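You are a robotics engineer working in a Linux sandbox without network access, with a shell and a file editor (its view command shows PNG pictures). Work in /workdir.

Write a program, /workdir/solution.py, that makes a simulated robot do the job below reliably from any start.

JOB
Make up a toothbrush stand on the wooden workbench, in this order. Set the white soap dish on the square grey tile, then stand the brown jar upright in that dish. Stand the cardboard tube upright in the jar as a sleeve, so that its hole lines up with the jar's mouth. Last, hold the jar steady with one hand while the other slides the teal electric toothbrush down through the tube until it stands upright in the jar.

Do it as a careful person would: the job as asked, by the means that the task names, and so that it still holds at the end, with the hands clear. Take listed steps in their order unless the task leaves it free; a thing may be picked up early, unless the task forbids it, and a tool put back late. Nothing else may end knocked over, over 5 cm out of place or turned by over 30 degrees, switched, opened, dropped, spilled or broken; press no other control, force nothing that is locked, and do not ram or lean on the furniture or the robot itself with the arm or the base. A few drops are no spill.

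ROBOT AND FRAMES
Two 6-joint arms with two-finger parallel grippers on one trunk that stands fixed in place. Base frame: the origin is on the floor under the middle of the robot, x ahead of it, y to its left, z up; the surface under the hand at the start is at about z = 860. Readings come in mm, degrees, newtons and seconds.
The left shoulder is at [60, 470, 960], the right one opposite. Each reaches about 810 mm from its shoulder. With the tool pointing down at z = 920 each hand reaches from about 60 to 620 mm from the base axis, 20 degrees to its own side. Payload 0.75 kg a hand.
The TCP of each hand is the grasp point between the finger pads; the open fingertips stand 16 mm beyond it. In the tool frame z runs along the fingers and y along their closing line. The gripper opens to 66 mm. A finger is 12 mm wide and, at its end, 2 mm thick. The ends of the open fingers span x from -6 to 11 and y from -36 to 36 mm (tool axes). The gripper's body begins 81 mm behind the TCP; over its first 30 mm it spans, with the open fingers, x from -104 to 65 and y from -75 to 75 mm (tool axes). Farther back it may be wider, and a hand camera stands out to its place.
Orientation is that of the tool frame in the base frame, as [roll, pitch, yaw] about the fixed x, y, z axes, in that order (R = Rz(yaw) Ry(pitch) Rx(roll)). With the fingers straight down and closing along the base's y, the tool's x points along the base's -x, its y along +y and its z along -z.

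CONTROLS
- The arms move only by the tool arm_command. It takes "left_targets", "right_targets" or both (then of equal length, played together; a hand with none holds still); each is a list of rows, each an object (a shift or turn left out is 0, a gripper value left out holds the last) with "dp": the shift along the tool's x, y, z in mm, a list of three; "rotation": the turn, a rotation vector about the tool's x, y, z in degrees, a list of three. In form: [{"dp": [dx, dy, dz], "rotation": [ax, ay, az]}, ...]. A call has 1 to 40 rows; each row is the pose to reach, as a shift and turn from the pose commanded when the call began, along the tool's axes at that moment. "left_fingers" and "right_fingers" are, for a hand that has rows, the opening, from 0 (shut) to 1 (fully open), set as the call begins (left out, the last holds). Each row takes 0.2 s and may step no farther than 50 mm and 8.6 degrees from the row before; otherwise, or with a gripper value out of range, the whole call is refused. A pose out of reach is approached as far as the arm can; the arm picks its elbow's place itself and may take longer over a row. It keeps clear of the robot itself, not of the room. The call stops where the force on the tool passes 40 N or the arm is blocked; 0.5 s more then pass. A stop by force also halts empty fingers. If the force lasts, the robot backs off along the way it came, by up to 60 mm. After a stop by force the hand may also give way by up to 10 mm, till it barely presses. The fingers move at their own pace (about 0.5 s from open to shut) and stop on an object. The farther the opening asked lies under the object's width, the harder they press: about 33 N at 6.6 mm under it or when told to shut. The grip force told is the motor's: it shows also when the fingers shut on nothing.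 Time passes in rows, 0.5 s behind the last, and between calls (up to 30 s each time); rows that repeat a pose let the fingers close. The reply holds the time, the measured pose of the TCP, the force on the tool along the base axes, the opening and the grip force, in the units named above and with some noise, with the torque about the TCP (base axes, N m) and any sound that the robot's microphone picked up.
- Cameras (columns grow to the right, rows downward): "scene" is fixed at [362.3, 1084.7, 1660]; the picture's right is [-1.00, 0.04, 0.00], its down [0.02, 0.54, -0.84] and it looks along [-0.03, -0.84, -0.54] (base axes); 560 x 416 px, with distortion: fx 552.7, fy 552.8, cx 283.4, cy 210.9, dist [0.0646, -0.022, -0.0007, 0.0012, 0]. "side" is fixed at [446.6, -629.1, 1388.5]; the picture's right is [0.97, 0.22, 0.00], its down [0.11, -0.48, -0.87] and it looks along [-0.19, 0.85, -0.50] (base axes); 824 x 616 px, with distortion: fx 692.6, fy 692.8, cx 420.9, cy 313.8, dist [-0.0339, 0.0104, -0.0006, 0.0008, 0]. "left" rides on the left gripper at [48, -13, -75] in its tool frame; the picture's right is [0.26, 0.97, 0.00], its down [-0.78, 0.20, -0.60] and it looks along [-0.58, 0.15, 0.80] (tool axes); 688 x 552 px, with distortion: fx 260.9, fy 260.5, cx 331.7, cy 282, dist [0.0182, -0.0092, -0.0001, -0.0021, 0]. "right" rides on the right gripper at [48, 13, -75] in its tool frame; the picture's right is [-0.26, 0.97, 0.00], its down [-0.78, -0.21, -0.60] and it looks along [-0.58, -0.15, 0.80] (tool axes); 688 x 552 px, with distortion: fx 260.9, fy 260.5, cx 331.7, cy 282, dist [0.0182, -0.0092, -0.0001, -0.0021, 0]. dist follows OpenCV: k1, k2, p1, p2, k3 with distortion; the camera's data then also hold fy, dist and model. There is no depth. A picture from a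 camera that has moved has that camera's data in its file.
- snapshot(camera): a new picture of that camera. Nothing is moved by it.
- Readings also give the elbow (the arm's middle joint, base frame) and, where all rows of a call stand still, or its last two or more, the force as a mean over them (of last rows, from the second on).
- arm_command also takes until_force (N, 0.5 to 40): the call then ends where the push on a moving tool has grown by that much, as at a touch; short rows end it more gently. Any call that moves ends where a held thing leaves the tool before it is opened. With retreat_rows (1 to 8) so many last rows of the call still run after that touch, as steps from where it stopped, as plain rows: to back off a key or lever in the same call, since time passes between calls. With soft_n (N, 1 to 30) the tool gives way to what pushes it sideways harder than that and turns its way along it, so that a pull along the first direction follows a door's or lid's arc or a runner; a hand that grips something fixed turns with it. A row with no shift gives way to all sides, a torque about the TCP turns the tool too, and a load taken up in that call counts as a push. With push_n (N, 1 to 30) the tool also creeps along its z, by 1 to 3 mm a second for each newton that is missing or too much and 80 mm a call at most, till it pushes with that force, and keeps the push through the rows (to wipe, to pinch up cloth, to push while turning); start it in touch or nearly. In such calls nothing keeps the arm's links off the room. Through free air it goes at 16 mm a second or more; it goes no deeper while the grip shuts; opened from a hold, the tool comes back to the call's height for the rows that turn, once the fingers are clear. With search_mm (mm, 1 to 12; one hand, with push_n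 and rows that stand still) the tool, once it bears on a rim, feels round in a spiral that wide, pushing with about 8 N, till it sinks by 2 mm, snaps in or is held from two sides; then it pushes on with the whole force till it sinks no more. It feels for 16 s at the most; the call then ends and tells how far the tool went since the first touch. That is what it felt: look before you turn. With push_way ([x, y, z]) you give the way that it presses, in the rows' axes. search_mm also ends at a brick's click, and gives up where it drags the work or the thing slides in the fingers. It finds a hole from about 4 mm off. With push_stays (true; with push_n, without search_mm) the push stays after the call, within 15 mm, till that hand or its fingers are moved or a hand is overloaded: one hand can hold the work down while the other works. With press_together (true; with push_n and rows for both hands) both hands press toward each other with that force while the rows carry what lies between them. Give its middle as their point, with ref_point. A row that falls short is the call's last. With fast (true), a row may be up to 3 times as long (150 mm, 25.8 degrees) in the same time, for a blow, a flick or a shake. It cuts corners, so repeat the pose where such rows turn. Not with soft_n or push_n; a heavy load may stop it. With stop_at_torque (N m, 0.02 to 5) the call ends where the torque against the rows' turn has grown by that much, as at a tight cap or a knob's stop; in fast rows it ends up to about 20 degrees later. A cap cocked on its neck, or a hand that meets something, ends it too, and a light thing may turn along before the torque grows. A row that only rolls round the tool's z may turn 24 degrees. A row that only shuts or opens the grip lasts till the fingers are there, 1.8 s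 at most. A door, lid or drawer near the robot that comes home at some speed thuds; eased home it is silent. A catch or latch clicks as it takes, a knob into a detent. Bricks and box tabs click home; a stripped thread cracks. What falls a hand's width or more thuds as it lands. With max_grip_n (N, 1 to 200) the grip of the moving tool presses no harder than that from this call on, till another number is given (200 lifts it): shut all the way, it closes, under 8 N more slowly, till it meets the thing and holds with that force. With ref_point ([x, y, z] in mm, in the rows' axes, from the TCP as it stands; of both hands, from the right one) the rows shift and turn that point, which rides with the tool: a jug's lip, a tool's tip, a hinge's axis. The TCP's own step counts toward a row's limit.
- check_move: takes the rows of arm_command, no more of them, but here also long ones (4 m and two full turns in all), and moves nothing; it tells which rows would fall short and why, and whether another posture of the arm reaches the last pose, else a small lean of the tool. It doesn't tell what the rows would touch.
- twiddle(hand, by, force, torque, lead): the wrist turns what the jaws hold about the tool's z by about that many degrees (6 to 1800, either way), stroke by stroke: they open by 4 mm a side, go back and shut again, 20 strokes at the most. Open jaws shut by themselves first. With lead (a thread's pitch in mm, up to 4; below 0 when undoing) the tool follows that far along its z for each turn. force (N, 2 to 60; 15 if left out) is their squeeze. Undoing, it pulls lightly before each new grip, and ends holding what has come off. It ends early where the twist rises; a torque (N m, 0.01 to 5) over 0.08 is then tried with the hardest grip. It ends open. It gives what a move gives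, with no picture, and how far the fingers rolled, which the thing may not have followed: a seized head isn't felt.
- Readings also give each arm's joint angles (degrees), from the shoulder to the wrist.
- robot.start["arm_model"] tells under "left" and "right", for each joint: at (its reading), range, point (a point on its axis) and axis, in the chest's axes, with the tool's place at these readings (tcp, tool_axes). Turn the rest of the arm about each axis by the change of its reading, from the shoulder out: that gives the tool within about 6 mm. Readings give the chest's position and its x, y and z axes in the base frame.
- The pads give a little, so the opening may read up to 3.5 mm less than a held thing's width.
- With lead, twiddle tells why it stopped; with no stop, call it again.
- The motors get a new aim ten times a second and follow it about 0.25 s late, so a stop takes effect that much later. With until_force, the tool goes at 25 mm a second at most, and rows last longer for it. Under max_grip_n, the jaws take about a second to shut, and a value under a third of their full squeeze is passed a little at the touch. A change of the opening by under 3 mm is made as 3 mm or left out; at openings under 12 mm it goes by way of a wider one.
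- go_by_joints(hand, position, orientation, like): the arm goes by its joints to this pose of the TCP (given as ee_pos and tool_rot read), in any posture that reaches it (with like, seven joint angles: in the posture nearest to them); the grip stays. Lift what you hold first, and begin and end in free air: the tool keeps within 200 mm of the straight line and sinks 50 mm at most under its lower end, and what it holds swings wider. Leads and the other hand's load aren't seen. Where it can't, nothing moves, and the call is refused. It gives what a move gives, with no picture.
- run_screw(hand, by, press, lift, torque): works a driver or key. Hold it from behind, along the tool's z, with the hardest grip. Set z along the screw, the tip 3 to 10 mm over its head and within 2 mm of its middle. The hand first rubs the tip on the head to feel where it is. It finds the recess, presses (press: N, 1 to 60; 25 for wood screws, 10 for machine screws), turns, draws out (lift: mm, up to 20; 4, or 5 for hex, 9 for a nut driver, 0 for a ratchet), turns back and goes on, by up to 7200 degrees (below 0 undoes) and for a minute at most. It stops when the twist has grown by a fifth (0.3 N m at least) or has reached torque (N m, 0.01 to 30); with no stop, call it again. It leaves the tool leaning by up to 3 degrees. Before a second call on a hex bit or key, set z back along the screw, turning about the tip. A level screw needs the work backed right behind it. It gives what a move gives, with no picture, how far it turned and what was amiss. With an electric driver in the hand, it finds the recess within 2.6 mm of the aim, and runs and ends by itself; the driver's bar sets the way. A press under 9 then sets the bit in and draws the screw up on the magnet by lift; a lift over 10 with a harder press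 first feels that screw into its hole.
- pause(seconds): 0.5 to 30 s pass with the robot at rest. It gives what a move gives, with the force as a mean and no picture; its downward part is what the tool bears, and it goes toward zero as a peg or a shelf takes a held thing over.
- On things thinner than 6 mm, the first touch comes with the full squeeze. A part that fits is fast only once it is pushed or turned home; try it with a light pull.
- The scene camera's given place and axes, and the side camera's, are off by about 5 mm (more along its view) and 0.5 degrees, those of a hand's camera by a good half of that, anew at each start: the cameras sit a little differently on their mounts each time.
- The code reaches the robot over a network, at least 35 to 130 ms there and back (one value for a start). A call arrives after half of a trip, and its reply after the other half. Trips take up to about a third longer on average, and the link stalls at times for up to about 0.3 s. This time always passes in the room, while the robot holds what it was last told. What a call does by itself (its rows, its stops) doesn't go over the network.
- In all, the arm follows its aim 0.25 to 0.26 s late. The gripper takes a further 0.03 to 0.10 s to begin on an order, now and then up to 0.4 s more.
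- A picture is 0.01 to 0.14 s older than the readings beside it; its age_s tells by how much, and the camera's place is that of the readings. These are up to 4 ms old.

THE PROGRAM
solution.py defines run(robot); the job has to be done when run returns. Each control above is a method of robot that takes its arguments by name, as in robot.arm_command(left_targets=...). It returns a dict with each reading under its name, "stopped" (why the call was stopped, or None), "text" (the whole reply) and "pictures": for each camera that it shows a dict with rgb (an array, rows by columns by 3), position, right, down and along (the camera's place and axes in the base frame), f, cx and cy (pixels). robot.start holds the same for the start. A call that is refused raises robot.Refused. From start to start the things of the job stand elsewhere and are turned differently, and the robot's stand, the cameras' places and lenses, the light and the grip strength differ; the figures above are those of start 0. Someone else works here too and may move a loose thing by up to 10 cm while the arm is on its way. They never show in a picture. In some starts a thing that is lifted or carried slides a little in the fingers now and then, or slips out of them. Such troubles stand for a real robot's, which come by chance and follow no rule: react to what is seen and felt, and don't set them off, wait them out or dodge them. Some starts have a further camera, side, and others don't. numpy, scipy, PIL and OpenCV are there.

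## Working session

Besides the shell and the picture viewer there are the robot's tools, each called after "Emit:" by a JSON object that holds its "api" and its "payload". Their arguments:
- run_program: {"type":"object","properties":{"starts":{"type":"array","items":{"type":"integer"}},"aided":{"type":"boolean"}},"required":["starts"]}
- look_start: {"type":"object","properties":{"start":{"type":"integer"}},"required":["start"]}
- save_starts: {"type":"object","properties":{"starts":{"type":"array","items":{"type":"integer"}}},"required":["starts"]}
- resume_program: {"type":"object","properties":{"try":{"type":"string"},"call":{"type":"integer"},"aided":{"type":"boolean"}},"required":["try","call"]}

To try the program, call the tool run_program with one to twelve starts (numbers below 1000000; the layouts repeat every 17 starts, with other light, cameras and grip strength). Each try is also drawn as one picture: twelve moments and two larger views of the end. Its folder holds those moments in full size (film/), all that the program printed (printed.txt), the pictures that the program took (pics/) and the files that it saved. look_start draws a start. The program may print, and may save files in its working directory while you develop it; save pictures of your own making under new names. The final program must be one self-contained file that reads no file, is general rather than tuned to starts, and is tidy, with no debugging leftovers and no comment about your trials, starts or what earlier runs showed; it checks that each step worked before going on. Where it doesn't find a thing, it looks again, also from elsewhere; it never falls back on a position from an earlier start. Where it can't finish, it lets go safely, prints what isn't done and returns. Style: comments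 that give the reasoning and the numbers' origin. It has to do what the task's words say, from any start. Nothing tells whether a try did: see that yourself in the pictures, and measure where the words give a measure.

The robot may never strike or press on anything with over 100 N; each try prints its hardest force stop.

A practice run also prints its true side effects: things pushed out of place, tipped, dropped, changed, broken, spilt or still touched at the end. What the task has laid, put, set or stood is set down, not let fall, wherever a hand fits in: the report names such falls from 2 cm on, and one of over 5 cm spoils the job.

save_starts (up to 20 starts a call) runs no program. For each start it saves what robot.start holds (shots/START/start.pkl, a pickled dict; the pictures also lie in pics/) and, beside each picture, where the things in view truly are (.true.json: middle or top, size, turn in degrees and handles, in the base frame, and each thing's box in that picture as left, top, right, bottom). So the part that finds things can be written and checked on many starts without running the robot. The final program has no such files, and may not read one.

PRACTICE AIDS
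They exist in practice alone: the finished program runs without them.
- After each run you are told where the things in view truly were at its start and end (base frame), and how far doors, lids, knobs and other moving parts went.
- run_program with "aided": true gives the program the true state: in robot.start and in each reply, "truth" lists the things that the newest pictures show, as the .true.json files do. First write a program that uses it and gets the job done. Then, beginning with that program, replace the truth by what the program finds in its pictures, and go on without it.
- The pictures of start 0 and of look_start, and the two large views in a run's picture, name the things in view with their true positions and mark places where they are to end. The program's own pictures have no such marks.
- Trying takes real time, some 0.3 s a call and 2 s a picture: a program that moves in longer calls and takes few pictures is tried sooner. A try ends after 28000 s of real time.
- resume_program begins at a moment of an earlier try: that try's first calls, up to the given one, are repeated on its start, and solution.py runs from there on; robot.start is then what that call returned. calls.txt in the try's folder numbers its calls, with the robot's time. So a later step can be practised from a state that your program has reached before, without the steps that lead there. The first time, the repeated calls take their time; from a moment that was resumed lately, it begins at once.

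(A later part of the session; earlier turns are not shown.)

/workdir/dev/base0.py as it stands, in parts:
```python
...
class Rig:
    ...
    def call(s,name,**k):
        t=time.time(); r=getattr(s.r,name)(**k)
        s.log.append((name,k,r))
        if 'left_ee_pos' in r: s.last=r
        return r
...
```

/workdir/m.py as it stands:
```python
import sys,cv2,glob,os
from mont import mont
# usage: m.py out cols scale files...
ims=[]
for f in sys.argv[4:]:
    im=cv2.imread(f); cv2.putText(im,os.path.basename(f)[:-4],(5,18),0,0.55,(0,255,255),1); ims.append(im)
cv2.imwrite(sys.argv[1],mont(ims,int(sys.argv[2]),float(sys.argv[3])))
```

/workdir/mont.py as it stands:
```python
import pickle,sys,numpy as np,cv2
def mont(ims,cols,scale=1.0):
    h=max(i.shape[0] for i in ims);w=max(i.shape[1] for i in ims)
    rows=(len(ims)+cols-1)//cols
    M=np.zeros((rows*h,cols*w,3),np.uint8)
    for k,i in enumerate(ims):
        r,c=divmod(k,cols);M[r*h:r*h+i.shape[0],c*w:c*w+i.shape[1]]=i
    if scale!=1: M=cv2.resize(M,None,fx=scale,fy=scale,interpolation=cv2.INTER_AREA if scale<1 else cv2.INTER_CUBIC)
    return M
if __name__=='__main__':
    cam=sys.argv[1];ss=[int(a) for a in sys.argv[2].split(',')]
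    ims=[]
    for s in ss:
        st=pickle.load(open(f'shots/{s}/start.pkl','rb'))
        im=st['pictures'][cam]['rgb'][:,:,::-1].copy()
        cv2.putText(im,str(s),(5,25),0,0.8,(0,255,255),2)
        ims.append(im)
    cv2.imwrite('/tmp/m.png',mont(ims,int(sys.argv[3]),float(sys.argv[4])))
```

```bash
cd /workdir; cat > t11.py <<'E'
import pickle,numpy as np
np.set_printoptions(suppress=True,precision=2,linewidth=200)
for s in (2,12):
    D=pickle.load(open(f'runs/004_start{s}/fr.pkl','rb'))
    print(s,len(D))
    for i,(tag,t,q,m,F) in enumerate(D[:56]):
        if s==12 and i>28: break
        if m is None: print(tag,None); continue
        print(i,tag,t,(q-m),F)
    A=[];
    for a,b in zip(D,D[1:]):
        if b[0] in('big','small') and b[3] is not None: A.append((b[0]=='big',b[2],b[2]-a[2],b[2]-b[3]))
    big=np.array([a[0] for a in A]); dq=np.array([a[2] for a in A]); lag=np.array([a[3] for a in A])
    for j in range(6):
        print(j,[ (nm,sg,lag[(big==bb)&(dq[:,j]*sg>0),j].mean().round(2),lag[(big==bb)&(dq[:,j]*sg>0),j].std().round(2)) for nm,bb in(('big',1),('small',0)) for sg in(1,-1)].__str__().replace('np.float64',''))
E
python t11.py
```

```text
2 130
0 gbj 1.6 [ 0.1  -0.32 -0.48  0.24 -1.03  0.05] [-15.3, -9.8, -10.2]
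1 pause 3.1 [ 0.07 -0.35 -0.43  0.09 -0.52  0.05] [-9.9, -7.3, -4.8]
2 pause 6.7 [ 0.07 -0.35 -0.43  0.09 -0.52  0.05] [-11.2, -7.1, -5.7]
3 big 8.3 [ 0.   -0.51 -0.59  0.67 -0.34 -0.33] [-14.7, -12.6, -5.0]
4 pause 9.8 [-0.02 -0.66 -0.47  0.63 -0.27 -0.39] [-14.1, -13.8, -5.2]
5 step 10.6 [ 0.09 -0.46 -0.21  0.26  0.15 -0.12] [-4.1, -4.4, 3.0]
6 step 11.6 [ 0.18 -0.45  0.08  0.06  0.01  0.14] [-3.7, -4.1, 0.9]
7 step 12.4 [ 0.16 -0.29 -0.07  0.22  0.08  0.02] [0.9, 0.0, 3.8]
8 step 13.2 [ 0.12 -0.16 -0.27  0.27  0.32 -0.  ] [1.5, 0.8, 6.0]
9 step 13.9 [-0.07 -0.29 -0.08  0.6   0.06 -0.48] [-1.4, -3.3, 2.4]
10 step 14.7 [ 0.07 -0.38  0.12  0.26 -0.17 -0.15] [1.4, 2.7, 4.8]
11 step 15.5 [ 0.03 -0.18 -0.21  0.35  0.21 -0.07] [0.8, -0.2, 5.5]
12 step 16.2 [-0.11 -0.68 -0.5   0.14 -0.13 -0.23] [-6.9, -6.8, -1.3]
13 step 17.0 [-0.18 -1.06 -0.82  0.05 -0.18 -0.36] [-13.4, -10.3, -5.9]
14 step 17.8 [-0.22 -1.45 -0.81  0.23 -0.44 -0.54] [-7.3, -6.0, -5.3]
15 step 18.6 [-0.2  -1.85 -0.47  0.07 -0.52 -0.46] [-3.5, -2.0, -4.9]
16 step 19.4 [-0.13 -2.2  -0.4   0.08 -0.45 -0.41] [3.0, 2.4, -3.1]
17 step 20.2 [-0.19 -2.58 -0.33  0.01 -0.5  -0.47] [-1.6, 0.0, -8.2]
18 step 21.0 [-0.16 -2.73 -0.59  0.17  0.04 -0.32] [11.6, 12.2, -0.5]
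19 step 21.9 [-0.21 -2.49 -0.94  0.03  0.32 -0.27] [15.5, 13.4, 1.0]
20 step 22.6 [-0.16 -2.88 -0.83  0.1  -0.07 -0.19] [-0.4, -0.7, -10.5]
21 step 23.4 [-0.01 -2.46 -0.59  0.32  0.25  0.04] [11.1, 8.6, 0.1]
22 step 24.2 [ 0.12 -2.06 -0.26  0.29 -0.16 -0.01] [-0.1, -1.6, -4.4]
23 step 25.1 [ 0.09 -1.65 -0.02  0.35 -0.19 -0.07] [7.1, 6.0, 1.9]
24 step 25.8 [ 0.02 -1.26  0.09  0.58 -0.01 -0.21] [8.8, 7.5, 4.5]
25 step 26.6 [ 0.08 -0.82  0.13  0.45 -0.04 -0.2 ] [6.0, 3.9, 5.4]
26 step 27.4 [ 0.18 -0.47 -0.28  0.21  0.24 -0.  ] [4.9, 3.0, 6.0]
27 step 28.1 [ 0.07 -0.09 -0.43  0.32  0.37 -0.02] [2.6, 2.3, 6.0]
28 pause 31.7 [ 0.08 -0.07 -0.49  0.31  0.42  0.  ] [3.3, 1.6, 7.6]
29 big 34.5 [-0.33 -1.8   0.21 -0.04 -0.3  -0.2 ] [10.9, 8.8, 3.8]
30 pause 36.0 [-0.27 -1.67  0.04 -0.07 -0.24 -0.15] [11.5, 8.4, 3.7]
31 step 36.8 [-0.12 -1.27 -0.02  0.05  0.01 -0.11] [10.5, 7.1, 2.1]
32 step 37.8 [ 0.05 -0.9   0.19 -0.34  0.08  0.3 ] [7.2, 2.5, 3.4]
33 step 38.8 [ 0.11 -0.48  0.01  0.06  0.26  0.09] [5.6, 1.2, 2.8]
34 step 39.6 [ 0.11 -0.1   0.03 -0.27  0.15 -0.04] [2.3, 2.1, 5.4]
35 step 40.4 [ 0.14  0.09  0.17 -0.43  0.09  0.02] [1.3, 0.6, 5.2]
36 step 41.2 [ 0.08  0.09  0.24 -0.13 -0.23 -0.03] [1.2, -0.5, 5.5]
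37 step 42.0 [ 0.06  0.1   0.11  0.18  0.07 -0.1 ] [0.6, 0.3, 4.7]
38 step 42.7 [-0.05 -0.31 -0.2   0.11 -0.36 -0.4 ] [-1.2, -0.3, 3.6]
39 step 43.5 [-0.14 -0.69 -0.51 -0.13 -0.32 -0.17] [-2.3, 0.3, -1.5]
40 step 44.3 [-0.21 -1.1  -0.73  0.05 -0.46 -0.29] [-2.9, -1.9, -8.7]
41 step 45.0 [-0.15 -1.49 -0.85  0.05  0.01 -0.34] [2.3, 2.9, -4.8]
42 step 45.8 [-0.18 -1.71 -0.73  0.24 -0.21 -0.51] [4.2, 1.6, -6.4]
43 step 46.6 [-0.33 -1.67 -0.81  0.06 -0.35 -0.15] [0.8, 2.6, -8.7]
44 step 47.4 [-0.2  -1.6  -0.99 -0.16 -0.2  -0.14] [0.2, 0.8, -7.5]
45 step 48.1 [-0.29 -1.77 -0.63 -0.14 -0.47 -0.39] [1.3, 0.8, -8.4]
46 step 48.9 [-0.19 -1.69 -0.58 -0.29 -0.69  0.03] [1.5, 0.7, -6.3]
47 step 49.7 [-0.16 -1.31 -0.24  0.8  -0.26 -1.07] [8.7, 4.0, 1.5]
48 step 50.6 [-0.01 -0.92  0.01 -0.06 -0.46  0.07] [6.2, 1.6, 0.7]
49 step 51.3 [ 0.04 -0.54  0.24  0.13 -0.29 -0.15] [6.3, 2.0, 4.7]
50 step 52.1 [-0.08 -0.13  0.19  0.25 -0.14 -0.7 ] [1.7, 0.8, 2.7]
51 step 52.9 [ 0.13 -0.01  0.1  -0.36  0.07  0.19] [-0.8, -1.6, 3.3]
52 step 53.7 [ 0.14  0.15  0.06  0.01  0.24 -0.13] [1.3, -0.6, 5.4]
53 step 54.4 [0.04 0.04 0.11 0.07 0.01 0.04] [0.7, -1.7, 5.2]
54 pause 58.0 [-0.03 -0.01  0.14  0.27 -0.11 -0.12] [0.8, -2.2, 4.9]
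55 big 61.0 [ 0.29 -0.11 -0.87  0.54  0.08 -0.3 ] [-11.1, -9.8, -5.6]
0 [('big', 1, (0.17), (0.11)), ('big', -1, (-0.2), (0.09)), ('small', 1, (0.1), (0.12)), ('small', -1, (-0.19), (0.11))]
1 [('big', 1, (-0.1), (0.15)), ('big', -1, (-1.77), (0.31)), ('small', 1, (0.02), (0.12)), ('small', -1, (-1.93), (0.27))]
2 [('big', 1, (0.17), (0.23)), ('big', -1, (-0.83), (0.16)), ('small', 1, (0.24), (0.14)), ('small', -1, (-0.85), (0.13))]
3 [('big', 1, (0.46), (0.21)), ('big', -1, (-0.33), (0.32)), ('small', 1, (0.32), (0.25)), ('small', -1, (-0.17), (0.16))]
4 [('big', 1, (0.18), (0.15)), ('big', -1, (-0.45), (0.2)), ('small', 1, (0.09), (0.14)), ('small', -1, (-0.36), (0.17))]
5 [('big', 1, (0.27), (0.21)), ('big', -1, (-0.24), (0.42)), ('small', 1, (0.2), (0.26)), ('small', -1, (-0.28), (0.24))]
12 130
0 gbj 1.6 [-0.19 -0.14 -0.14  0.25 -0.28 -0.37] [2.4, 2.7, 7.4]
1 pause 3.2 [-0.16 -0.19 -0.07  0.17 -0.3  -0.23] [2.6, 1.9, 7.4]
2 pause 6.7 [-0.16 -0.19 -0.07  0.17 -0.3  -0.23] [3.1, 2.1, 7.7]
3 big 8.3 [ 0.1  -0.36 -0.22  0.41 -0.83 -0.14] [-9.3, -7.4, -1.0]
4 pause 9.9 [ 0.03 -0.42 -0.13  0.27 -0.44 -0.23] [-6.8, -6.0, -0.2]
5 step 10.7 [-0.02 -0.23  0.02  0.52 -0.13 -0.27] [1.1, 0.7, 5.3]
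6 step 11.5 [-0.01 -0.17 -0.06  0.37  0.12 -0.21] [0.6, -0.4, 4.5]
7 step 12.3 [ 0.01 -0.26  0.05  0.55 -0.1  -0.23] [3.6, 0.9, 6.7]
8 step 13.2 [-0.09 -0.17 -0.18  0.63  0.01 -0.3 ] [-0.2, 0.3, 4.1]
9 step 14.0 [ 0.07 -0.2  -0.25  0.3  -0.09 -0.05] [-4.1, -5.2, -0.2]
10 step 14.8 [ 0.19 -0.09 -0.32  0.13  0.1   0.02] [2.9, 1.7, 7.0]
11 step 15.7 [ 0.   -0.13 -0.39  0.4   0.27 -0.2 ] [1.0, 0.8, 5.2]
12 step 16.5 [-0.18 -0.61 -0.61  0.2  -0.02 -0.46] [-2.7, -1.7, 0.7]
13 step 17.3 [-0.1  -0.97 -0.38  0.1  -0.4  -0.37] [-5.2, -3.7, -0.2]
14 step 18.0 [-0.11 -1.37 -0.71 -0.02 -0.17 -0.25] [-4.9, -2.4, -2.5]
15 step 18.8 [-0.12 -1.82 -0.92 -0.06 -0.21 -0.26] [-5.3, -4.3, -5.4]
16 step 19.6 [-0.14 -2.14 -0.94 -0.1  -0.18 -0.2 ] [-1.4, -1.0, -6.5]
17 step 20.3 [-0.12 -2.57 -0.61  0.01 -0.44 -0.42] [0.2, 0.1, -5.5]
18 step 21.1 [-0.1  -2.81 -0.77 -0.15 -0.15 -0.18] [0.8, 0.3, -7.5]
19 step 21.9 [-0.05 -2.87 -0.76 -0.21 -0.41 -0.09] [1.5, 2.6, -6.4]
20 step 22.6 [-0.14 -2.83 -0.76 -0.26 -0.41 -0.11] [2.7, 2.6, -5.8]
21 step 23.4 [ 0.04 -2.44 -0.35  0.15 -0.18  0.11] [1.7, 2.8, -5.1]
22 step 24.1 [ 0.18 -1.98 -0.19 -0.05  0.03  0.35] [15.9, 11.6, 4.3]
23 step 24.9 [ 0.17 -1.67 -0.13  0.06 -0.16  0.26] [4.0, 3.5, -0.3]
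24 step 25.7 [ 0.07 -1.23 -0.11  0.3   0.07  0.1 ] [9.1, 6.8, 5.2]
25 step 26.6 [ 0.15 -0.8  -0.51  0.1   0.26  0.24] [5.2, 4.1, 4.9]
26 step 27.4 [ 0.04 -0.52 -0.11  0.35  0.19 -0.01] [-0.4, -0.4, 3.3]
27 step 28.2 [-0.01 -0.34 -0.05  0.44  0.14 -0.11] [0.0, -0.5, 2.8]
28 pause 31.7 [-0.03 -0.4   0.01  0.43  0.06 -0.15] [-1.7, -0.9, 2.9]
0 [('big', 1, (0.14), (0.07)), ('big', -1, (-0.23), (0.09)), ('small', 1, (0.18), (0.1)), ('small', -1, (-0.18), (0.11))]
1 [('big', 1, (-0.06), (0.16)), ('big', -1, (-1.72), (0.24)), ('small', 1, (0.05), (0.15)), ('small', -1, (-1.86), (0.34))]
2 [('big', 1, (0.17), (0.2)), ('big', -1, (-0.72), (0.19)), ('small', 1, (0.25), (0.18)), ('small', -1, (-0.73), (0.19))]
3 [('big', 1, (0.55), (0.21)), ('big', -1, (-0.48), (0.24)), ('small', 1, (0.28), (0.24)), ('small', -1, (-0.3), (0.27))]
4 [('big', 1, (0.05), (0.16)), ('big', -1, (-0.5), (0.2)), ('small', 1, (0.02), (0.2)), ('small', -1, (-0.42), (0.24))]
5 [('big', 1, (0.27), (0.26)), ('big', -1, (-0.23), (0.29)), ('small', 1, (0.17), (0.26)), ('small', -1, (-0.18), (0.25))]
```

View /workdir/start0/pics/000_side.png

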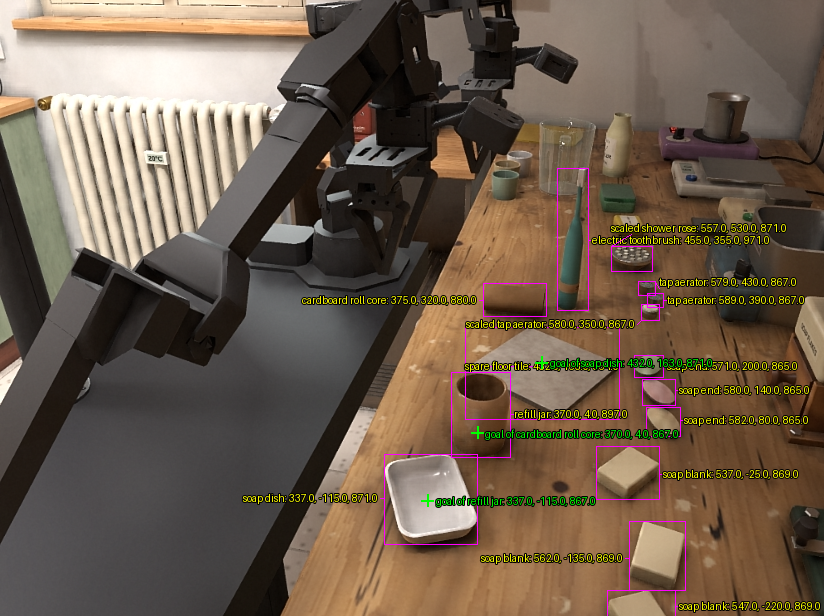

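```bash
cd /workdir; df -h . /tmp | cat; cat > t11.py <<'E'
import pickle,numpy as np
np.set_printoptions(suppress=True,precision=3,linewidth=200)
A=[]
for s in (2,12):
    D=pickle.load(open(f'runs/004_start{s}/fr.pkl','rb'))
    for a,b in zip(D,D[1:]):
        if b[0] in('big','small') and b[3] is not None: A.append((b[0]=='big',b[2],b[2]-a[2],b[2]-b[3]))
q=np.array([a[1] for a in A]); dq=np.array([a[2] for a in A]); lag=np.array([a[3] for a in A])
r=np.radians
up=r(78.77-q[:,1]); fore=r(90-q[:,1]-q[:,2])
wr=305.87*np.cos(up)+300*np.cos(fore)
for j,X in((1,np.c_[np.ones(len(q)),wr/100]),(1,np.c_[np.ones(len(q)),np.cos(up),np.cos(fore)]),(2,np.c_[np.ones(len(q)),np.cos(fore)])):
    for sg in(1,-1):
        k=dq[:,j]*sg>2.5; c=np.linalg.lstsq(X[k],lag[k,j],rcond=None)[0]; print(j,sg,k.sum(),c,(lag[k,j]-X[k]@c).std())
print(wr.min(),wr.max())
E
python t11.py; ls runs/002_start4/pics | head -40 | tr '\n' ' '; ls runs/003_start7/pics | grep png | tr '\n' ' '; cat t7.py | head -60
```

```text
Filesystem      Size  Used Avail Use% Mounted on
/dev/vda        252G  2.7G   79G   4% /
/dev/vda        252G  2.7G   79G   4% /
1 1 60 [ 0.512 -0.157] 0.10466571815028848
1 -1 90 [-0.348 -0.519] 0.1244448646017797
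1 1 60 [ 0.014 -0.495  0.039] 0.10398982246256308
1 -1 90 [-2.187 -1.639  0.302] 0.12205174674630095
2 1 78 [-0.261  0.513] 0.14761526331512834
2 -1 64 [ 1.244 -2.058] 0.17187265560862
199.39299505829592 480.77776802804914
000_left.json 000_left.png 000_right.json 000_right.png 000_scene.json 000_scene.png 000_side.json 000_side.png 003_right.json 003_right.png 006_right.json 006_right.png 008_right.json 008_right.png 010_right.json 010_right.png 011_side.json 011_side.png 012_scene.json 012_scene.png 015_right.json 015_right.png 018_right.json 018_right.png 020_right.json 020_right.png 021_side.json 021_side.png 023_right.json 023_right.png 027_left.json 027_left.png 029_left.json 029_left.png 031_left.json 031_left.png 034_left.json 034_left.png 036_left.json 036_left.png 000_left.png 000_right.png 000_scene.png 000_side.png 004_scene.png 005_right.png 006_left.png 007_side.png 009_right.png 012_right.png 014_right.png 016_right.png 019_right.png 021_right.png 024_right.png 026_right.png 029_right.png 031_right.png 034_right.png 036_right.png 039_right.png 041_right.png 044_right.png 046_right.png 049_right.png 051_right.png 054_right.png 056_right.png 060_left.png 063_left.png 065_left.png 067_left.png 070_left.png 072_left.png 075_left.png 077_left.png 080_left.png 082_left.png 085_left.png 087_left.png 090_left.png 092_left.png 095_left.png 097_left.png 100_left.png 102_left.png 105_left.png 107_left.png # fit the finger's straight outlines + each start's mount
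from kin import *
from scipy.optimize import least_squares
from scipy.ndimage import map_coordinates
import os
np.set_printoptions(suppress=True,precision=2,linewidth=200)
M=pickle.load(open('mounts.pkl','rb'))
obs=[]
for s in range(17):
    st,T=shot(s)
    for h in M: obs.append(((s,h),st['pictures'][h],66.))
for s in(1,7,8,13):
    L,V=loadlog(f'runs/003_start{s}')
    for v in V[8:]:
        w=v['read'][v['cam']+'_gripper_width']
        if 15<w<60: obs.append(((s,v['cam']),v['p'],w))
keys=sorted({o[0] for o in obs})
P=np.array([[11,0,15],[2,-.8,14],[-24,8.4,-48],[22,30,-36.]])  # A,B,C,D
SEG=[(0,1,.2,.8,4),(1,2,.05,.92,24),(0,3,.04,.55,14)]
def pts(P,w):
    X=[];Tn=[];I=[]
    for sg in(-1,1):
        Q=P*[1,sg,1]+[0,sg*w/2,0]
        for a,b,t0,t1,n in SEG:
            t=np.linspace(t0,t1,n)[:,None]; X.append(Q[a]+(Q[b]-Q[a])*t); Tn.append(np.tile((Q[b]-Q[a])/np.linalg.norm(Q[b]-Q[a])*sg*(1 if b!=3 else -1),(n,1)))
    return np.vstack(X),np.vstack(Tn)
m={k:np.zeros(6) for k in keys}
G=[cv2.GaussianBlur(np.log(o[1]['rgb'].astype(np.float32).mean(2)+25),(0,0),.8) for o in obs]
def pr(o,X,x): t,R=M[o[0][1]]; return proj(o[1],X,rot(x[3:])@R,t+x[:3])
def nrm(o,X,Tn,x):
    uv=pr(o,X,x); d=pr(o,X+Tn*.5,x)-uv; d/=np.linalg.norm(d,axis=1)[:,None]; return uv,np.c_[-d[:,1],d[:,0]]
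def samp(g,uv): return map_coordinates(g,[uv[...,1],uv[...,0]],order=1,mode='nearest')
for it,reach in enumerate([22,14,8,5,3]):
    Z=[]
    for o,g in zip(obs,G):
        X,Tn=pts(P,o[2]); uv,n=nrm(o,X,Tn,m[o[0]]); s=np.arange(-reach,reach+.1,.25)
        q=uv[:,None]+s[None,:,None]*n[:,None]; d=samp(g,q+n[:,None]*.7)-samp(g,q-n[:,None]*.7)
        k=d.argmax(1); ok=(d.max(1)>.06)&(uv[:,0]>8)&(uv[:,0]<680); Z.append((uv+s[k][:,None]*n,n,ok*1.))
    def f(x):
        Px=x[:12].reshape(4,3); out=[(Px-P).ravel()/20]; mm=x[12:].reshape(-1,6); out.append((mm/[2,2,2,.3,.3,.3]).ravel())
        for o,(z,n,w) in zip(obs,Z):
            r=((pr(o,pts(Px,o[2])[0],mm[keys.index(o[0])])-z)*n).sum(1)*w; c=max(.5,reach/6); out.append(r/(1+(r/c)**2)**.25/c*.5)
        return np.concatenate(out)
    x0=np.r_[P.ravel(),np.concatenate([m[k] for k in keys])]; n=len(Z[0][2])
    S=np.zeros((len(x0)+n*len(obs),len(x0)),bool); S[:len(x0)]=np.eye(len(x0))
    for i,o in enumerate(obs): k=12+6*keys.index(o[0]); S[len(x0)+i*n:len(x0)+i*n+n,:12]=1; S[len(x0)+i*n:len(x0)+i*n+n,k:k+6]=1
    r=least_squares(f,x0,jac_sparsity=S,max_nfev=25,x_scale='jac'); P=r.x[:12].reshape(4,3); mm=r.x[12:].reshape(-1,6); m=dict(zip(keys,mm))
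    print(reach,P.round(1).tolist(),np.median(np.abs(r.fun[len(x0):])))
print('std',mm.std(0),'mean L',mm[0::2].mean(0),'R',mm[1::2].mean(0)); print(mm[:8])
pickle.dump((P,m),open('fing.pkl','wb'))
ims=[]
for i in (0,1,32,33,34,35):
    o=obs[i]; im=o[1]['rgb'][:,:,::-1].copy()
    for u in pr(o,pts(P,o[2])[0],m[o[0]]): cv2.circle(im,tuple(np.int32(u.round())),1,(0,255,0),-1)
    ims.append(im[150:])
cv2.imwrite('/tmp/m1.png',mont(ims,3,.8))
```

```bash
cd /workdir; python m.py /tmp/m.png 3 0.75 runs/002_start4/pics/0{00_right,06_right,10_right,18_right,23_right,29_left,31_left,34_left,36_left}.png; python - <<'E'
import pickle,numpy as np
st=pickle.load(open('/workdir/shots/3/start.pkl','rb'))
for c,p in st['pictures'].items(): print(c,{k:v for k,v in p.items() if k!='rgb'})
print([k for k in st])
E
```

```text
scene {'position': array([ 667.2, -371.4, 1535.4]), 'right': array([0.7421, 0.6703, 0.    ]), 'down': array([ 0.4926, -0.5453, -0.6782]), 'along': array([-0.4546,  0.5033, -0.7349]), 'f': 544.5, 'cx': 283.4, 'cy': 210.9, 'fy': 544.6, 'dist': array([ 0.0646, -0.022 , -0.0007,  0.0012,  0.    ]), 'model': 'radial', 'age_s': 0.023}
right {'position': array([ 229.6,  -66.4, 1194.4]), 'right': array([ 0.256 ,  0.9666, -0.012 ]), 'down': array([ 0.7791, -0.199 ,  0.5945]), 'along': array([ 0.5723, -0.1615, -0.804 ]), 'f': 260.9, 'cx': 331.7, 'cy': 282.0, 'fy': 260.5, 'dist': array([ 0.0182, -0.0092, -0.0001, -0.0021,  0.    ]), 'model': 'radial', 'age_s': 0.042}
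left {'position': array([ 219.4,  100.5, 1196.4]), 'right': array([-0.254 ,  0.9671,  0.011 ]), 'down': array([0.779 , 0.1979, 0.595 ]), 'along': array([ 0.5733,  0.1597, -0.8037]), 'f': 260.9, 'cx': 331.7, 'cy': 282.0, 'fy': 260.5, 'dist': array([ 0.0182, -0.0092, -0.0001, -0.0021,  0.    ]), 'model': 'radial', 'age_s': 0.038}
side {'position': array([ 563.4,  714.4, 1342.7]), 'right': array([-0.9237,  0.3831,  0.    ]), 'down': array([ 0.1561,  0.3764, -0.9132]), 'along': array([-0.3498, -0.8436, -0.4074]), 'f': 705.8, 'cx': 420.9, 'cy': 313.8, 'fy': 706.0, 'dist': array([-0.0339,  0.0104, -0.0006,  0.0008,  0.    ]), 'model': 'radial', 'age_s': 0.044}
['stopped', 'text', 'clock', 'left_ee_pos', 'left_tool_rot', 'left_contact_force', 'left_moment', 'left_gripper_width', 'left_gripper_force', 'left_joint angles', 'left_elbow', 'right_ee_pos', 'right_tool_rot', 'right_contact_force', 'right_moment', 'right_gripper_width', 'right_gripper_force', 'right_joint angles', 'right_elbow', 'chest position', 'chest axes', 'pictures', 'arm_model']
```

View /tmp/m.png

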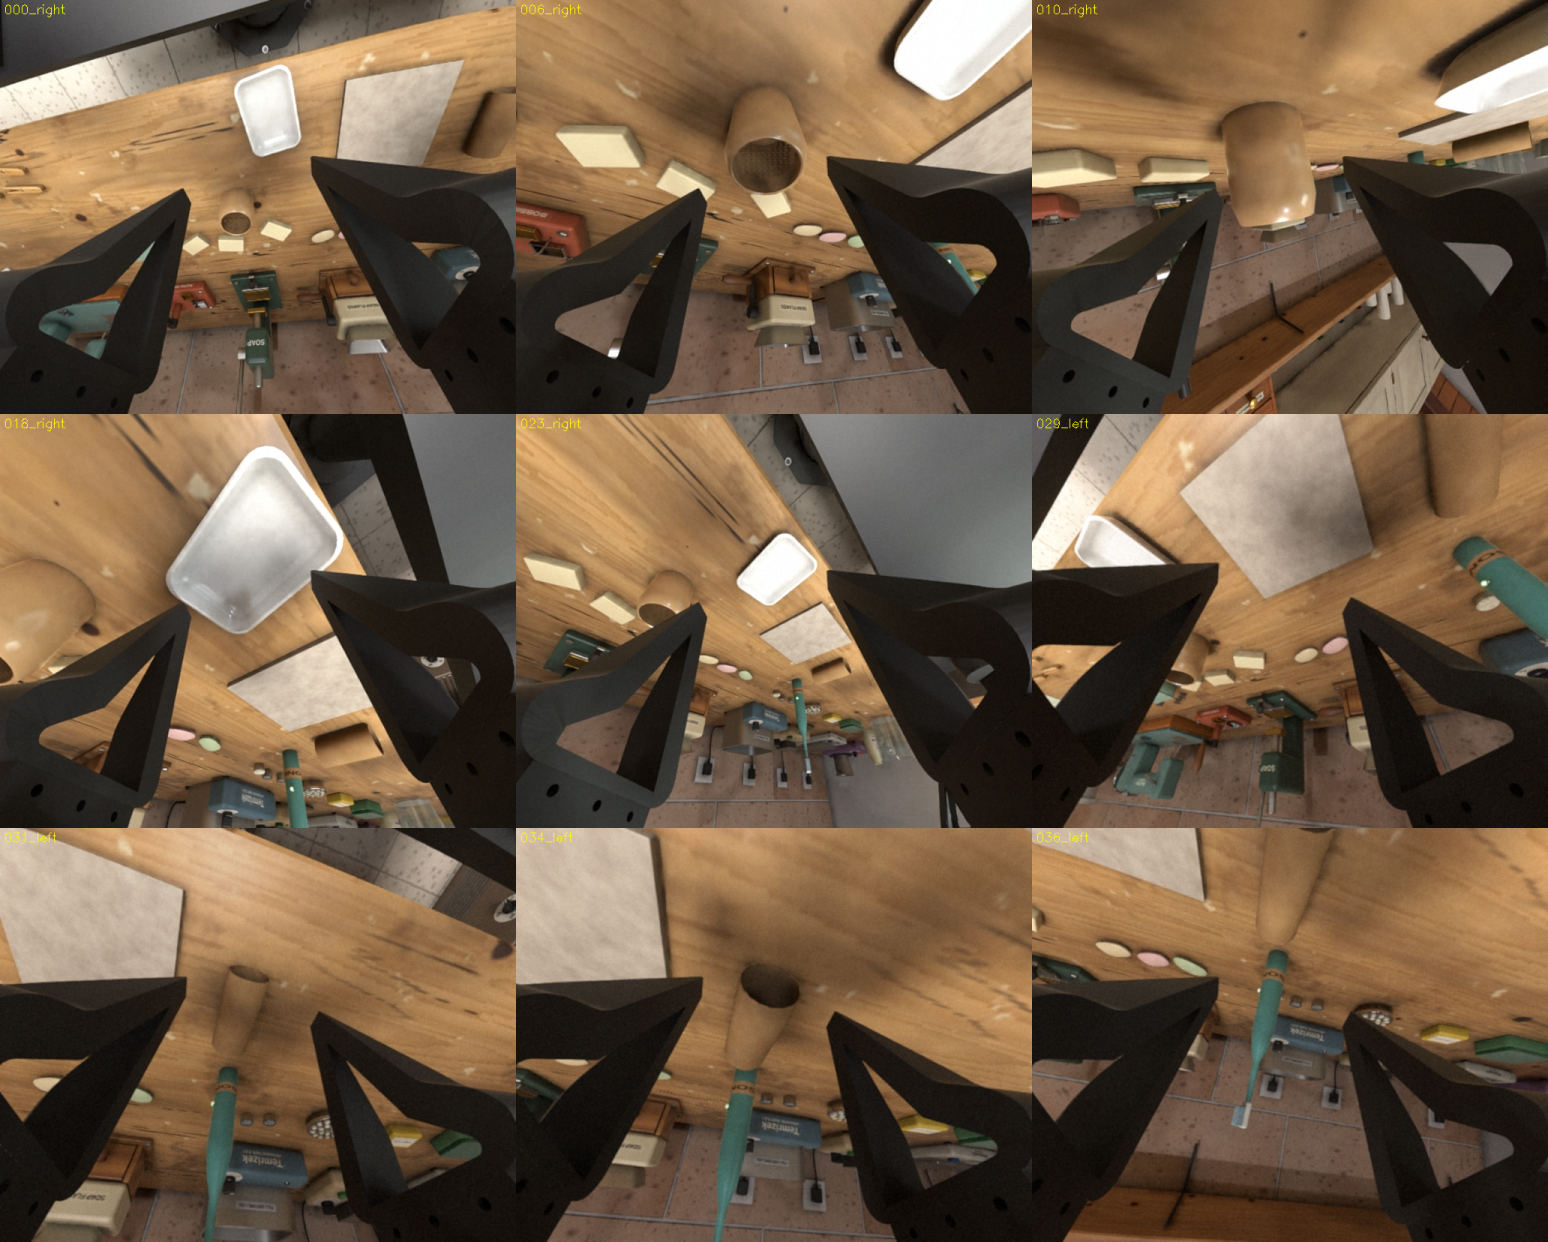

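```bash
cd /workdir; mkdir -p src; cat > src/a_geometry.py <<'E'
"""Make up a toothbrush stand: dish on tile, jar in dish, tube in jar, brush through tube.

The read pose of a hand is degrees off, while the fits of this job leave 2 to 5 mm.  So the
program first locates every picture on the bench by the wood's grain, and learns from that what
is wrong with each arm's readings.  The things are found by laying their outlines over several
located pictures.  Each is looked at again before it is gripped, in the fingers, and after it is
set down.

Units are mm and degrees; a pose is a 4 x 4 matrix in the base frame.
"""
import itertools

import cv2
import numpy as np
from numpy.linalg import inv, norm
from scipy.spatial.transform import Rotation

BENCH = 860.0       # height of the bench top; the calibration refers everything to this plane
OPEN = 66.0         # widest opening of the fingers
X, Y, Z = 0, 1, 2


class Setback(Exception):
    """A step went wrong in a way that a fresh look and another attempt may mend."""


# --------------------------------------------------------------------------------- geometry

def turn(axis, degrees):
    """Rotation about a coordinate axis; an array of angles gives an array of poses."""
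    angle = np.radians(degrees)
    pose = np.tile(np.eye(4), np.shape(angle) + (1, 1))
    i, j = (axis + 1) % 3, (axis + 2) % 3
    pose[..., i, i] = pose[..., j, j] = np.cos(angle)
    pose[..., j, i], pose[..., i, j] = np.sin(angle), -np.sin(angle)
    return pose


def shift(x, y, z):
    """Translation; arrays give an array of poses."""
    offset = np.stack(np.broadcast_arrays(x, y, z), -1)
    pose = np.tile(np.eye(4), offset.shape[:-1] + (1, 1))
    pose[..., :3, 3] = offset
    return pose


def nudge(pose, step):
    """The pose shifted by step[:3] and turned in place by the rotation vector step[3:]."""
    out = pose.copy()
    out[:3, 3] += step[:3]
    out[:3, :3] = Rotation.from_rotvec(step[3:], degrees=True).as_matrix() @ pose[:3, :3]
    return out


def gap(pose, origin):
    """The step with which nudge() takes origin to pose."""
    rotation = Rotation.from_matrix(pose[:3, :3] @ origin[:3, :3].T)
    return np.r_[pose[:3, 3] - origin[:3, 3], rotation.as_rotvec(degrees=True)]


def carry(pose, points):
    """Points given in the frame of a pose, in the frame that the pose is given in."""
    return points @ np.swapaxes(pose[..., :3, :3], -1, -2) + pose[..., None, :3, 3]


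def unit(vectors):
    return vectors / np.maximum(norm(vectors, axis=-1, keepdims=True), 1e-9)


def lean(pose):
    """Angle between the z axis of a pose and the vertical."""
    return np.degrees(np.arccos(np.clip(pose[..., Z, Z], -1, 1)))


def attitude(heading, tilt, roll=0.0):
    """Fingers tilted from straight down towards a heading.  They close level at a roll of 0
    (camera below them) and of 180 (camera above them)."""
    return turn(Z, heading) @ turn(Y, 180 - np.asarray(tilt)) @ turn(Z, roll)


def rigid(axes, position):
    """Pose from rounded axes (the rows) and a position."""
    pose = shift(*position)
    pose[:3, :3] = Rotation.from_matrix(np.transpose(axes)).as_matrix()
    return pose


def camera_pose(picture):
    return rigid([picture["right"], picture["down"], picture["along"]], picture["position"])

E
cat > src/b_arm.py <<'E'

# ------------------------------------------------------------------------------------- arms

# Links and joint ranges, worked out from the robot's arm_model.  The three wrist axes meet.
UPPER_ARM, FOREARM, HAND = 305.87, 300.0, 199.8
RISE = 78.77        # elevation of the upper arm at a shoulder reading of 0
# The elbow is kept from going straight and the wrist bent one way, so that a pose has one
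# posture and no path crosses a singularity.
LOWEST = np.array([-100.0, -100.0, 20.0, -170.0, 12.0, -171.0])
HIGHEST = np.array([120.0, 67.0, 172.0, 170.0, 122.0, 171.0])
# How far an arm may differ from its model (one sigma): six joint zeros, place and tilt of the
# shoulder, place and tilt of the tool, two link lengths, sag of shoulder and elbow.
FAULT_SIGMA = np.r_[1, 1, 1, 2, 2, 3, 4, 4, 3, .3, .3, .3, .7, .7, .7, .2, .2, .2, 1, 1, .3, .3]
PARKED = np.array([10.0, -35.0, 100.0, 0.0, 100.0, 10.0])   # drawn in beside the trunk


def wrist_reach(q):
    """Level distance from shoulder to wrist, which sets the weight on the shoulder."""
    return (UPPER_ARM * np.cos(np.radians(RISE - q[..., 1]))
            + FOREARM * np.sin(np.radians(q[..., 1] + q[..., 2])))


class Arm:
    """Kinematics and motion of one arm.  Joint vectors q are in terms of the readings."""

    def __init__(self, robot, name):
        self.robot, self.name = robot, name
        self.side = 1 if name == "right" else -1
        self.shoulder = shift(60, -470 * self.side, 960)
        self.fault = np.zeros(len(FAULT_SIGMA))
        self.lag_bias = np.zeros((2, 6))
        self.load = None                    # the thing in the fingers
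        self.read(robot.start)
        self.aim = self.q.copy()            # the joints as last commanded
        self.given_mount = inv(self.read_pose) @ camera_pose(robot.start["pictures"][name])
        self.mount = self.given_mount       # the camera on the tool, refined from the fingers

    def read(self, reply):
        turned = Rotation.from_euler("xyz", reply[self.name + "_tool_rot"], degrees=True)
        self.read_pose = rigid(turned.as_matrix().T, reply[self.name + "_ee_pos"])
        self.q = self.joints(self.read_pose, 0 * self.fault)
        self.width = reply[self.name + "_gripper_width"]

    @staticmethod
    def zeros(q, fault):
        """What has to be added to the readings to give the true joint angles."""
        offset = np.zeros(np.shape(q)) + fault[:6]
        offset[..., 1] += fault[20] * wrist_reach(q) / 400
        offset[..., 2] += fault[21] * np.sin(np.radians(q[..., 1] + q[..., 2]))
        return offset

    def frames(self, q, fault):
        """Poses of elbow, wrist and tool."""
        a = np.moveaxis(q + self.zeros(q, fault), -1, 0)
        elbow = (nudge(self.shoulder, fault[6:12]) @ turn(Z, self.side * a[0])
                 @ turn(Y, a[1] - RISE) @ shift(UPPER_ARM + fault[18], 0, 0))
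        wrist = elbow @ turn(Y, a[2] + RISE - 90) @ shift(FOREARM + fault[19], 0, 0)
        tool = wrist @ turn(X, self.side * a[3]) @ turn(Y, a[4]) @ turn(X, self.side * a[5])
        return elbow, wrist, tool @ turn(Y, 90) @ nudge(shift(0, 0, HAND), fault[12:18])

    def tool(self, q=None, fault=None):
        """Where the tool truly is at these readings (by default, now)."""
        return self.frames(self.q if q is None else q, self.fault if fault is None else fault)[2]

    def joints(self, pose, fault=None):
        """Readings at which the tool truly has this pose; out of reach, the elbow is straight."""
        fault = self.fault if fault is None else fault
        wrist = (inv(nudge(self.shoulder, fault[6:12])) @ pose
                 @ inv(nudge(shift(0, 0, HAND), fault[12:18])) @ turn(Y, -90))
        x, y, z = np.moveaxis(wrist[..., :3, 3], -1, 0)
        a, b = UPPER_ARM + fault[18], FOREARM + fault[19]
        bend = np.arccos(np.clip((x * x + y * y + z * z - a * a - b * b) / (2 * a * b), -1, 1))
        rise = np.arctan2(z, np.hypot(x, y)) + np.arctan2(b * np.sin(bend), a + b * np.cos(bend))
        yaw, rise, bend = np.degrees([np.arctan2(y, x), rise, bend])
        m = turn(Y, rise - bend) @ turn(Z, -yaw) @ wrist
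        twist, pitch, roll = np.degrees([np.arctan2(m[..., 1, 0], -m[..., 2, 0]),
                                         np.arccos(np.clip(m[..., 0, 0], -1, 1)),
                                         np.arctan2(m[..., 0, 1], m[..., 0, 2])])
        q = np.stack([self.side * yaw, RISE - rise, bend + 90 - RISE,
                      self.side * twist, pitch, self.side * roll], -1)
        return q - self.zeros(q - self.zeros(q, fault), fault)

    def spheres(self, q, width):
        """Centres and radii of spheres that enclose the arm; the first eight are the fingers.
        The sizes follow the gripper's given extents and its outline in the pictures."""
        hand = [(x, s * (width / 2 + y), z, r) for s in (-1, 1) for x, y, z, r in
                ((4, 1, 10, 7), (3, 5, -9, 11), (2, 11, -31, 18), (0, 19, -60, 27))]
        hand += [(0, -44, -104, 35), (0, 0, -104, 35), (0, 44, -104, 35),
                 (48, 13 * self.side, -86, 22), (-42, 0, -116, 26), (-78, 0, -122, 33),
                 (0, 0, -152, 40), (0, 0, -200, 42)]
        hand = np.array(hand, float)
        elbow, wrist, tool = self.frames(q, self.fault)
        links = [carry(frame, np.outer(np.arange(-55, -300, -55), (1, 0, 0)))
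                 for frame in (wrist, elbow)]
        return (np.concatenate([carry(tool, hand[:, :3])] + links, -2),
                np.r_[hand[:, 3], [40] * 10])

    def lag(self, q, rising):
        """How far each joint stops short of its command, for a rising or a falling reading.
        This is friction and sag, measured on the arm; at shoulder and elbow it grows with the
        weight that they bear."""
        reach = wrist_reach(q) / 100
        forearm = np.sin(np.radians(q[1] + q[2]))
        up = np.array([.15, .5 - .16 * reach, -.25 + .5 * forearm, .3, .05, .2])
        down = np.array([-.2, -.35 - .52 * reach, -.8 * forearm, -.25, -.4, -.2])
        return np.where(rising, up + self.lag_bias[1], down + self.lag_bias[0])

    def command(self, aims, **options):
        """Send joint vectors as rows, forty to a call."""
        for first in range(0, len(aims), 40):
            part = aims[first:first + 40]
            steps = [gap(pose, np.eye(4)) for pose in
                     inv(self.tool(self.aim, 0 * self.fault)) @ self.tool(part, 0 * self.fault)]
            rows = [{"dp": step[:3].tolist(), "rotation": step[3:].tolist()} for step in steps]
            reply = self.robot.arm_command(**{self.name + "_targets": rows}, **options)
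            self.read(reply)
            self.aim = part[-1]
            if reply["stopped"]:
                self.resume()
                raise Setback(f"the {self.name} arm was stopped: {reply['stopped']}")

    def resume(self, raised=0.0):
        """Rows count from the commanded pose, which is unknown at the start and after a stop.
        A move by joints, to where the arm is or a little higher, makes it known."""
        self.aim = self.q - raised * np.eye(6)[1]
        pose = self.tool(self.aim, 0 * self.fault)
        angles = Rotation.from_matrix(pose[:3, :3]).as_euler("xyz", degrees=True)
        self.read(self.robot.go_by_joints(
            hand=self.name, position=pose[:3, 3].tolist(), orientation=angles.tolist(),
            like=np.insert(self.aim, 2, 0.0).tolist()))

    def follow(self, path, pace, free=True):
        """Run through joint vectors at up to `pace` mm a row, easing in and out.  Each joint
        is led by its lag; moves in free air also teach what that lag is today."""
        path = np.vstack([self.q, path])
        path = np.vstack([np.linspace(a, b, 6)[1:] for a, b in zip(path, path[1:])])
        path = np.vstack([self.q, path])
        poses = self.tool(path)
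        steps = np.array([gap(b, a) for a, b in zip(poses, poses[1:])])
        # A degree counts as 5 mm, which keeps a row of 36 mm under the limit of 8.6 degrees.
        lengths = np.max([norm(steps[:, :3], axis=1), 5 * norm(steps[:, 3:], axis=1),
                          4 * np.abs(np.diff(path, axis=0)).max(1)], 0)
        along = np.r_[0, np.cumsum(lengths + 1e-6)]
        count = int(along[-1] / pace) + 4
        speed = np.minimum(np.minimum(np.arange(count), np.arange(count)[::-1]) + 1, 4)
        marks = np.cumsum(speed) / speed.sum() * along[-1]
        held, lag, aims = self.q.copy(), self.aim - self.q, []
        rising, led = np.zeros(6, bool), np.zeros(6, bool)
        for q in np.transpose([np.interp(marks, along, joint) for joint in path.T]):
            moves = np.abs(q - held) > 0.04
            rising, held = np.where(moves, q > held, rising), np.where(moves, q, held)
            lag, led = np.where(moves, self.lag(q, rising), lag), led | moves
            aims.append(held + lag)
        self.command(np.array(aims))
        if free:
            self.lag_bias[rising.astype(int), range(6)] += 0.6 * led * (held - self.q)
            self.lag_bias = self.lag_bias.clip(-0.6, 0.6)

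    def line(self, start, goal):
        """Joint vectors that take the tool straight from one pose to another."""
        step = gap(goal, start)
        parts = np.linspace(0, 1, 2 + int(max(norm(step[:3]) / 10, norm(step[3:]) / 3)))
        return self.joints(np.array([nudge(start, step * part) for part in parts[1:]]))

    def move(self, goal, pace=12, free=True):
        """Go straight to a true pose."""
        path = self.line(self.tool(), goal)
        if not within_range(path, slack=3).all():
            raise Setback(f"the {self.name} arm can't reach")
        self.follow(path, pace, free)

    def settle(self, goal, tolerance=1.0):
        """Move to a pose, then work off what friction has left of the way."""
        self.move(goal)
        for _ in range(4):
            if norm(gap(goal, self.tool())[:3]) < tolerance:
                break
            self.move(goal)

    def fingers(self, width, force=200):
        """Set the opening, holding still until the fingers are there."""
        self.command(np.tile(self.aim, (5, 1)), max_grip_n=force,
                     **{self.name + "_fingers": float(np.clip(width / OPEN, 0, 1))})


def within_range(q, slack=0.0):
    return ((q > LOWEST - slack) & (q < HIGHEST + slack)).all(-1)

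E
cat > /tmp/t.py <<'E'
import pickle,sys
exec(open('src/a_geometry.py').read()+open('src/b_arm.py').read())
np.set_printoptions(suppress=True,precision=2,linewidth=200)
class R: pass
for s in (0,2,5):
    r=R(); r.start=pickle.load(open(f'shots/{s}/start.pkl','rb'))
    for h in('left','right'):
        a=Arm(r,h); print(a.q,r.start[h+'_joint angles'],gap(a.tool(),a.read_pose),a.given_mount[:3,3])
a.fault=np.random.randn(22)*FAULT_SIGMA
q=np.array([[30,10,65,20,70,10.],[30,-10,105,-120,40,150.]]); print(a.joints(a.tool(q))-q)
for h in ('right',):
  a=Arm(r,h)
  for x,y,z,az,t,ro in[(330,-380,1140,35,10,0),(400,-250,1140,-10,5,0),(330,-90,1140,55,25,0),(450,-220,1150,60,40,130),(420,-150,1150,20,40,-130),(240,-250,1080,0,30,0),(430,-330,1140,75,15,0)]:
    q=a.joints(shift(x,y,z)@attitude(az,t,ro)); c,rr=a.spheres(q,66); print(q,within_range(q),(c[:16,2]-rr[:16]).min())
  print(a.tool(PARKED)[:3,3])
for s in range(17):
    st=pickle.load(open(f'shots/{s}/start.pkl','rb')); print(s,st['left_ee_pos'],st['right_ee_pos'],st['left_joint angles'],st['right_joint angles'])
E
python /tmp/t.py
```

```text
[ 37.76  -3.68  82.56   0.05 101.84  37.77] [37.8, -3.7, 0.0, 82.6, 0.1, 101.9, 37.7] [-0.  0. -0.  0.  0. -0.] [ 47.99 -13.08 -74.89]
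[ 62.1   40.79  14.59  -0.08 125.38  62.05] [62.1, 40.7, 0.0, 14.8, 0.0, 125.3, 62.0] [-0.  0.  0. -0.  0. -0.] [ 48.69  13.49 -74.82]
[ 49.33   1.52  76.39  -0.03 102.59  49.32] [49.3, 1.6, 0.0, 76.3, 0.0, 102.7, 49.3] [0. 0. 0. 0. 0. 0.] [ 48.09 -13.38 -75.24]
[  0.05 -19.34  90.96   0.   108.88   0.25] [0.1, -19.3, 0.0, 90.9, 0.0, 108.9, 0.2] [ 0.  0.  0.  0. -0. -0.] [ 48.7   13.43 -74.68]
[ 49.94   7.55  68.66  -0.02 104.43  49.93] [49.9, 7.6, 0.0, 68.6, 0.0, 104.5, 49.9] [-0.  0.  0.  0.  0. -0.] [ 47.93 -13.34 -75.19]
[ 59.9   14.18  59.4   -0.04 107.09  59.88] [59.9, 14.2, 0.0, 59.3, 0.0, 107.2, 59.9] [ 0.  0. -0.  0. -0.  0.] [ 48.69  13.42 -74.69]
[[ 0. -0. -0. -0.  0.  0.]
 [-0.  0. -0.  0. -0.  0.]]
[ 16.18 -18.62  94.45   3.22  94.69 -18.29] True 1122.4573297592099
[ 34.64   9.25  62.79  -3.62 104.37  43.63] True 1122.689430048092
[54.52  5.82 70.95  0.21 78.23 -0.48] True 1122.2464490826706
[23.07 -0.46 82.3  24.92 66.43 89.54] True 1120.2505274122686
[ 49.08   1.76  79.61 -20.36  63.87 -97.64] True 1120.250527412269
[ 69.99 -23.66 114.74 -28.57  79.2   73.03] True 1062.3397459621556
[ 14.17   3.53  71.56  13.17  97.28 -58.28] True 1122.3054655566993
[ 257.28 -435.22 1173.72]
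0 [322.4, 266.5, 1121.3] [287.3, -41.2, 1118.9] [37.8, -3.7, 0.0, 82.6, 0.1, 101.9, 37.7] [62.1, 40.7, 0.0, 14.8, 0.0, 125.3, 62.0]
1 [277.5, 85.4, 1120.0] [264.4, -119.2, 1120.7] [60.5, 20.8, 0.0, 49.7, 0.0, 110.4, 60.4] [59.8, 11.6, 0.0, 63.1, 0.0, 105.9, 59.8]
2 [294.1, 197.7, 1121.4] [299.8, -469.8, 1157.6] [49.3, 1.6, 0.0, 76.3, 0.0, 102.7, 49.3] [0.1, -19.3, 0.0, 90.9, 0.0, 108.9, 0.2]
3 [267.1, 114.3, 1121.5] [278.8, -81.0, 1120.0] [59.8, 12.9, 0.0, 61.1, 0.0, 106.5, 59.7] [60.7, 22.0, 0.0, 47.7, 0.0, 111.1, 60.6]
4 [308.9, 174.1, 1121.4] [278.3, -82.0, 1119.4] [49.9, 7.5, 0.0, 68.8, 0.0, 104.5, 49.8] [60.6, 21.7, 0.0, 48.2, 0.0, 110.9, 60.6]
5 [309.5, 173.4, 1121.3] [269.1, -109.6, 1121.3] [49.9, 7.6, 0.0, 68.6, 0.0, 104.5, 49.9] [59.9, 14.2, 0.0, 59.3, 0.0, 107.2, 59.9]
6 [309.2, 173.1, 1120.8] [283.1, -64.4, 1120.5] [50.0, 7.6, 0.0, 68.7, 0.1, 104.5, 49.9] [61.2, 27.5, 0.0, 38.6, 0.0, 114.7, 61.0]
7 [268.3, 110.8, 1120.6] [261.8, -125.3, 1120.7] [59.9, 13.9, 0.0, 60.0, 0.0, 107.0, 59.7] [59.6, 10.2, 0.0, 65.1, 0.0, 105.4, 59.6]
8 [313.0, 167.4, 1121.4] [281.8, -67.9, 1120.1] [50.1, 9.1, 0.0, 66.6, 0.0, 105.0, 50.0] [61.1, 26.1, 0.0, 41.0, 0.1, 113.7, 61.0]
9 [274.0, 96.6, 1120.3] [265.4, -116.2, 1119.7] [60.2, 17.7, 0.0, 54.4, 0.0, 108.8, 60.1] [59.9, 12.4, 0.0, 62.3, 0.0, 106.1, 59.8]
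10 [271.6, 104.3, 1120.6] [265.1, -118.4, 1121.7] [59.9, 15.6, 0.0, 57.4, 0.0, 107.8, 59.9] [59.8, 11.8, 0.0, 62.8, 0.0, 105.9, 59.8]
11 [305.0, 181.8, 1122.1] [281.9, -69.1, 1119.6] [49.7, 5.5, 0.0, 71.2, 0.0, 103.8, 49.6] [61.0, 25.9, 0.0, 41.5, 0.1, 113.6, 60.9]
12 [281.9, 71.7, 1119.9] [306.7, -178.3, 1151.3] [60.9, 25.1, 0.0, 42.7, 0.0, 113.0, 60.9] [49.8, 8.3, 0.0, 61.6, 0.0, 110.7, 49.7]
13 [266.3, 117.1, 1121.4] [265.3, -117.8, 1120.2] [59.7, 12.3, 0.0, 62.1, 0.0, 106.2, 59.7] [59.7, 12.1, 0.0, 62.6, 0.1, 106.1, 59.7]
14 [280.9, 74.6, 1119.4] [314.8, -163.0, 1120.5] [60.8, 24.1, 0.0, 44.4, 0.1, 112.4, 60.8] [50.3, 10.1, 0.0, 65.4, 0.0, 105.3, 50.3]
15 [267.7, 112.6, 1121.2] [273.7, -97.5, 1120.5] [59.8, 13.4, 0.0, 60.5, 0.0, 106.7, 59.8] [60.2, 17.3, 0.0, 54.9, 0.0, 108.5, 60.2]
16 [260.8, 127.7, 1121.2] [275.4, -92.2, 1120.4] [59.6, 9.7, 0.0, 65.8, 0.0, 105.3, 59.5] [60.3, 18.8, 0.0, 52.6, 0.0, 109.3, 60.3]
```

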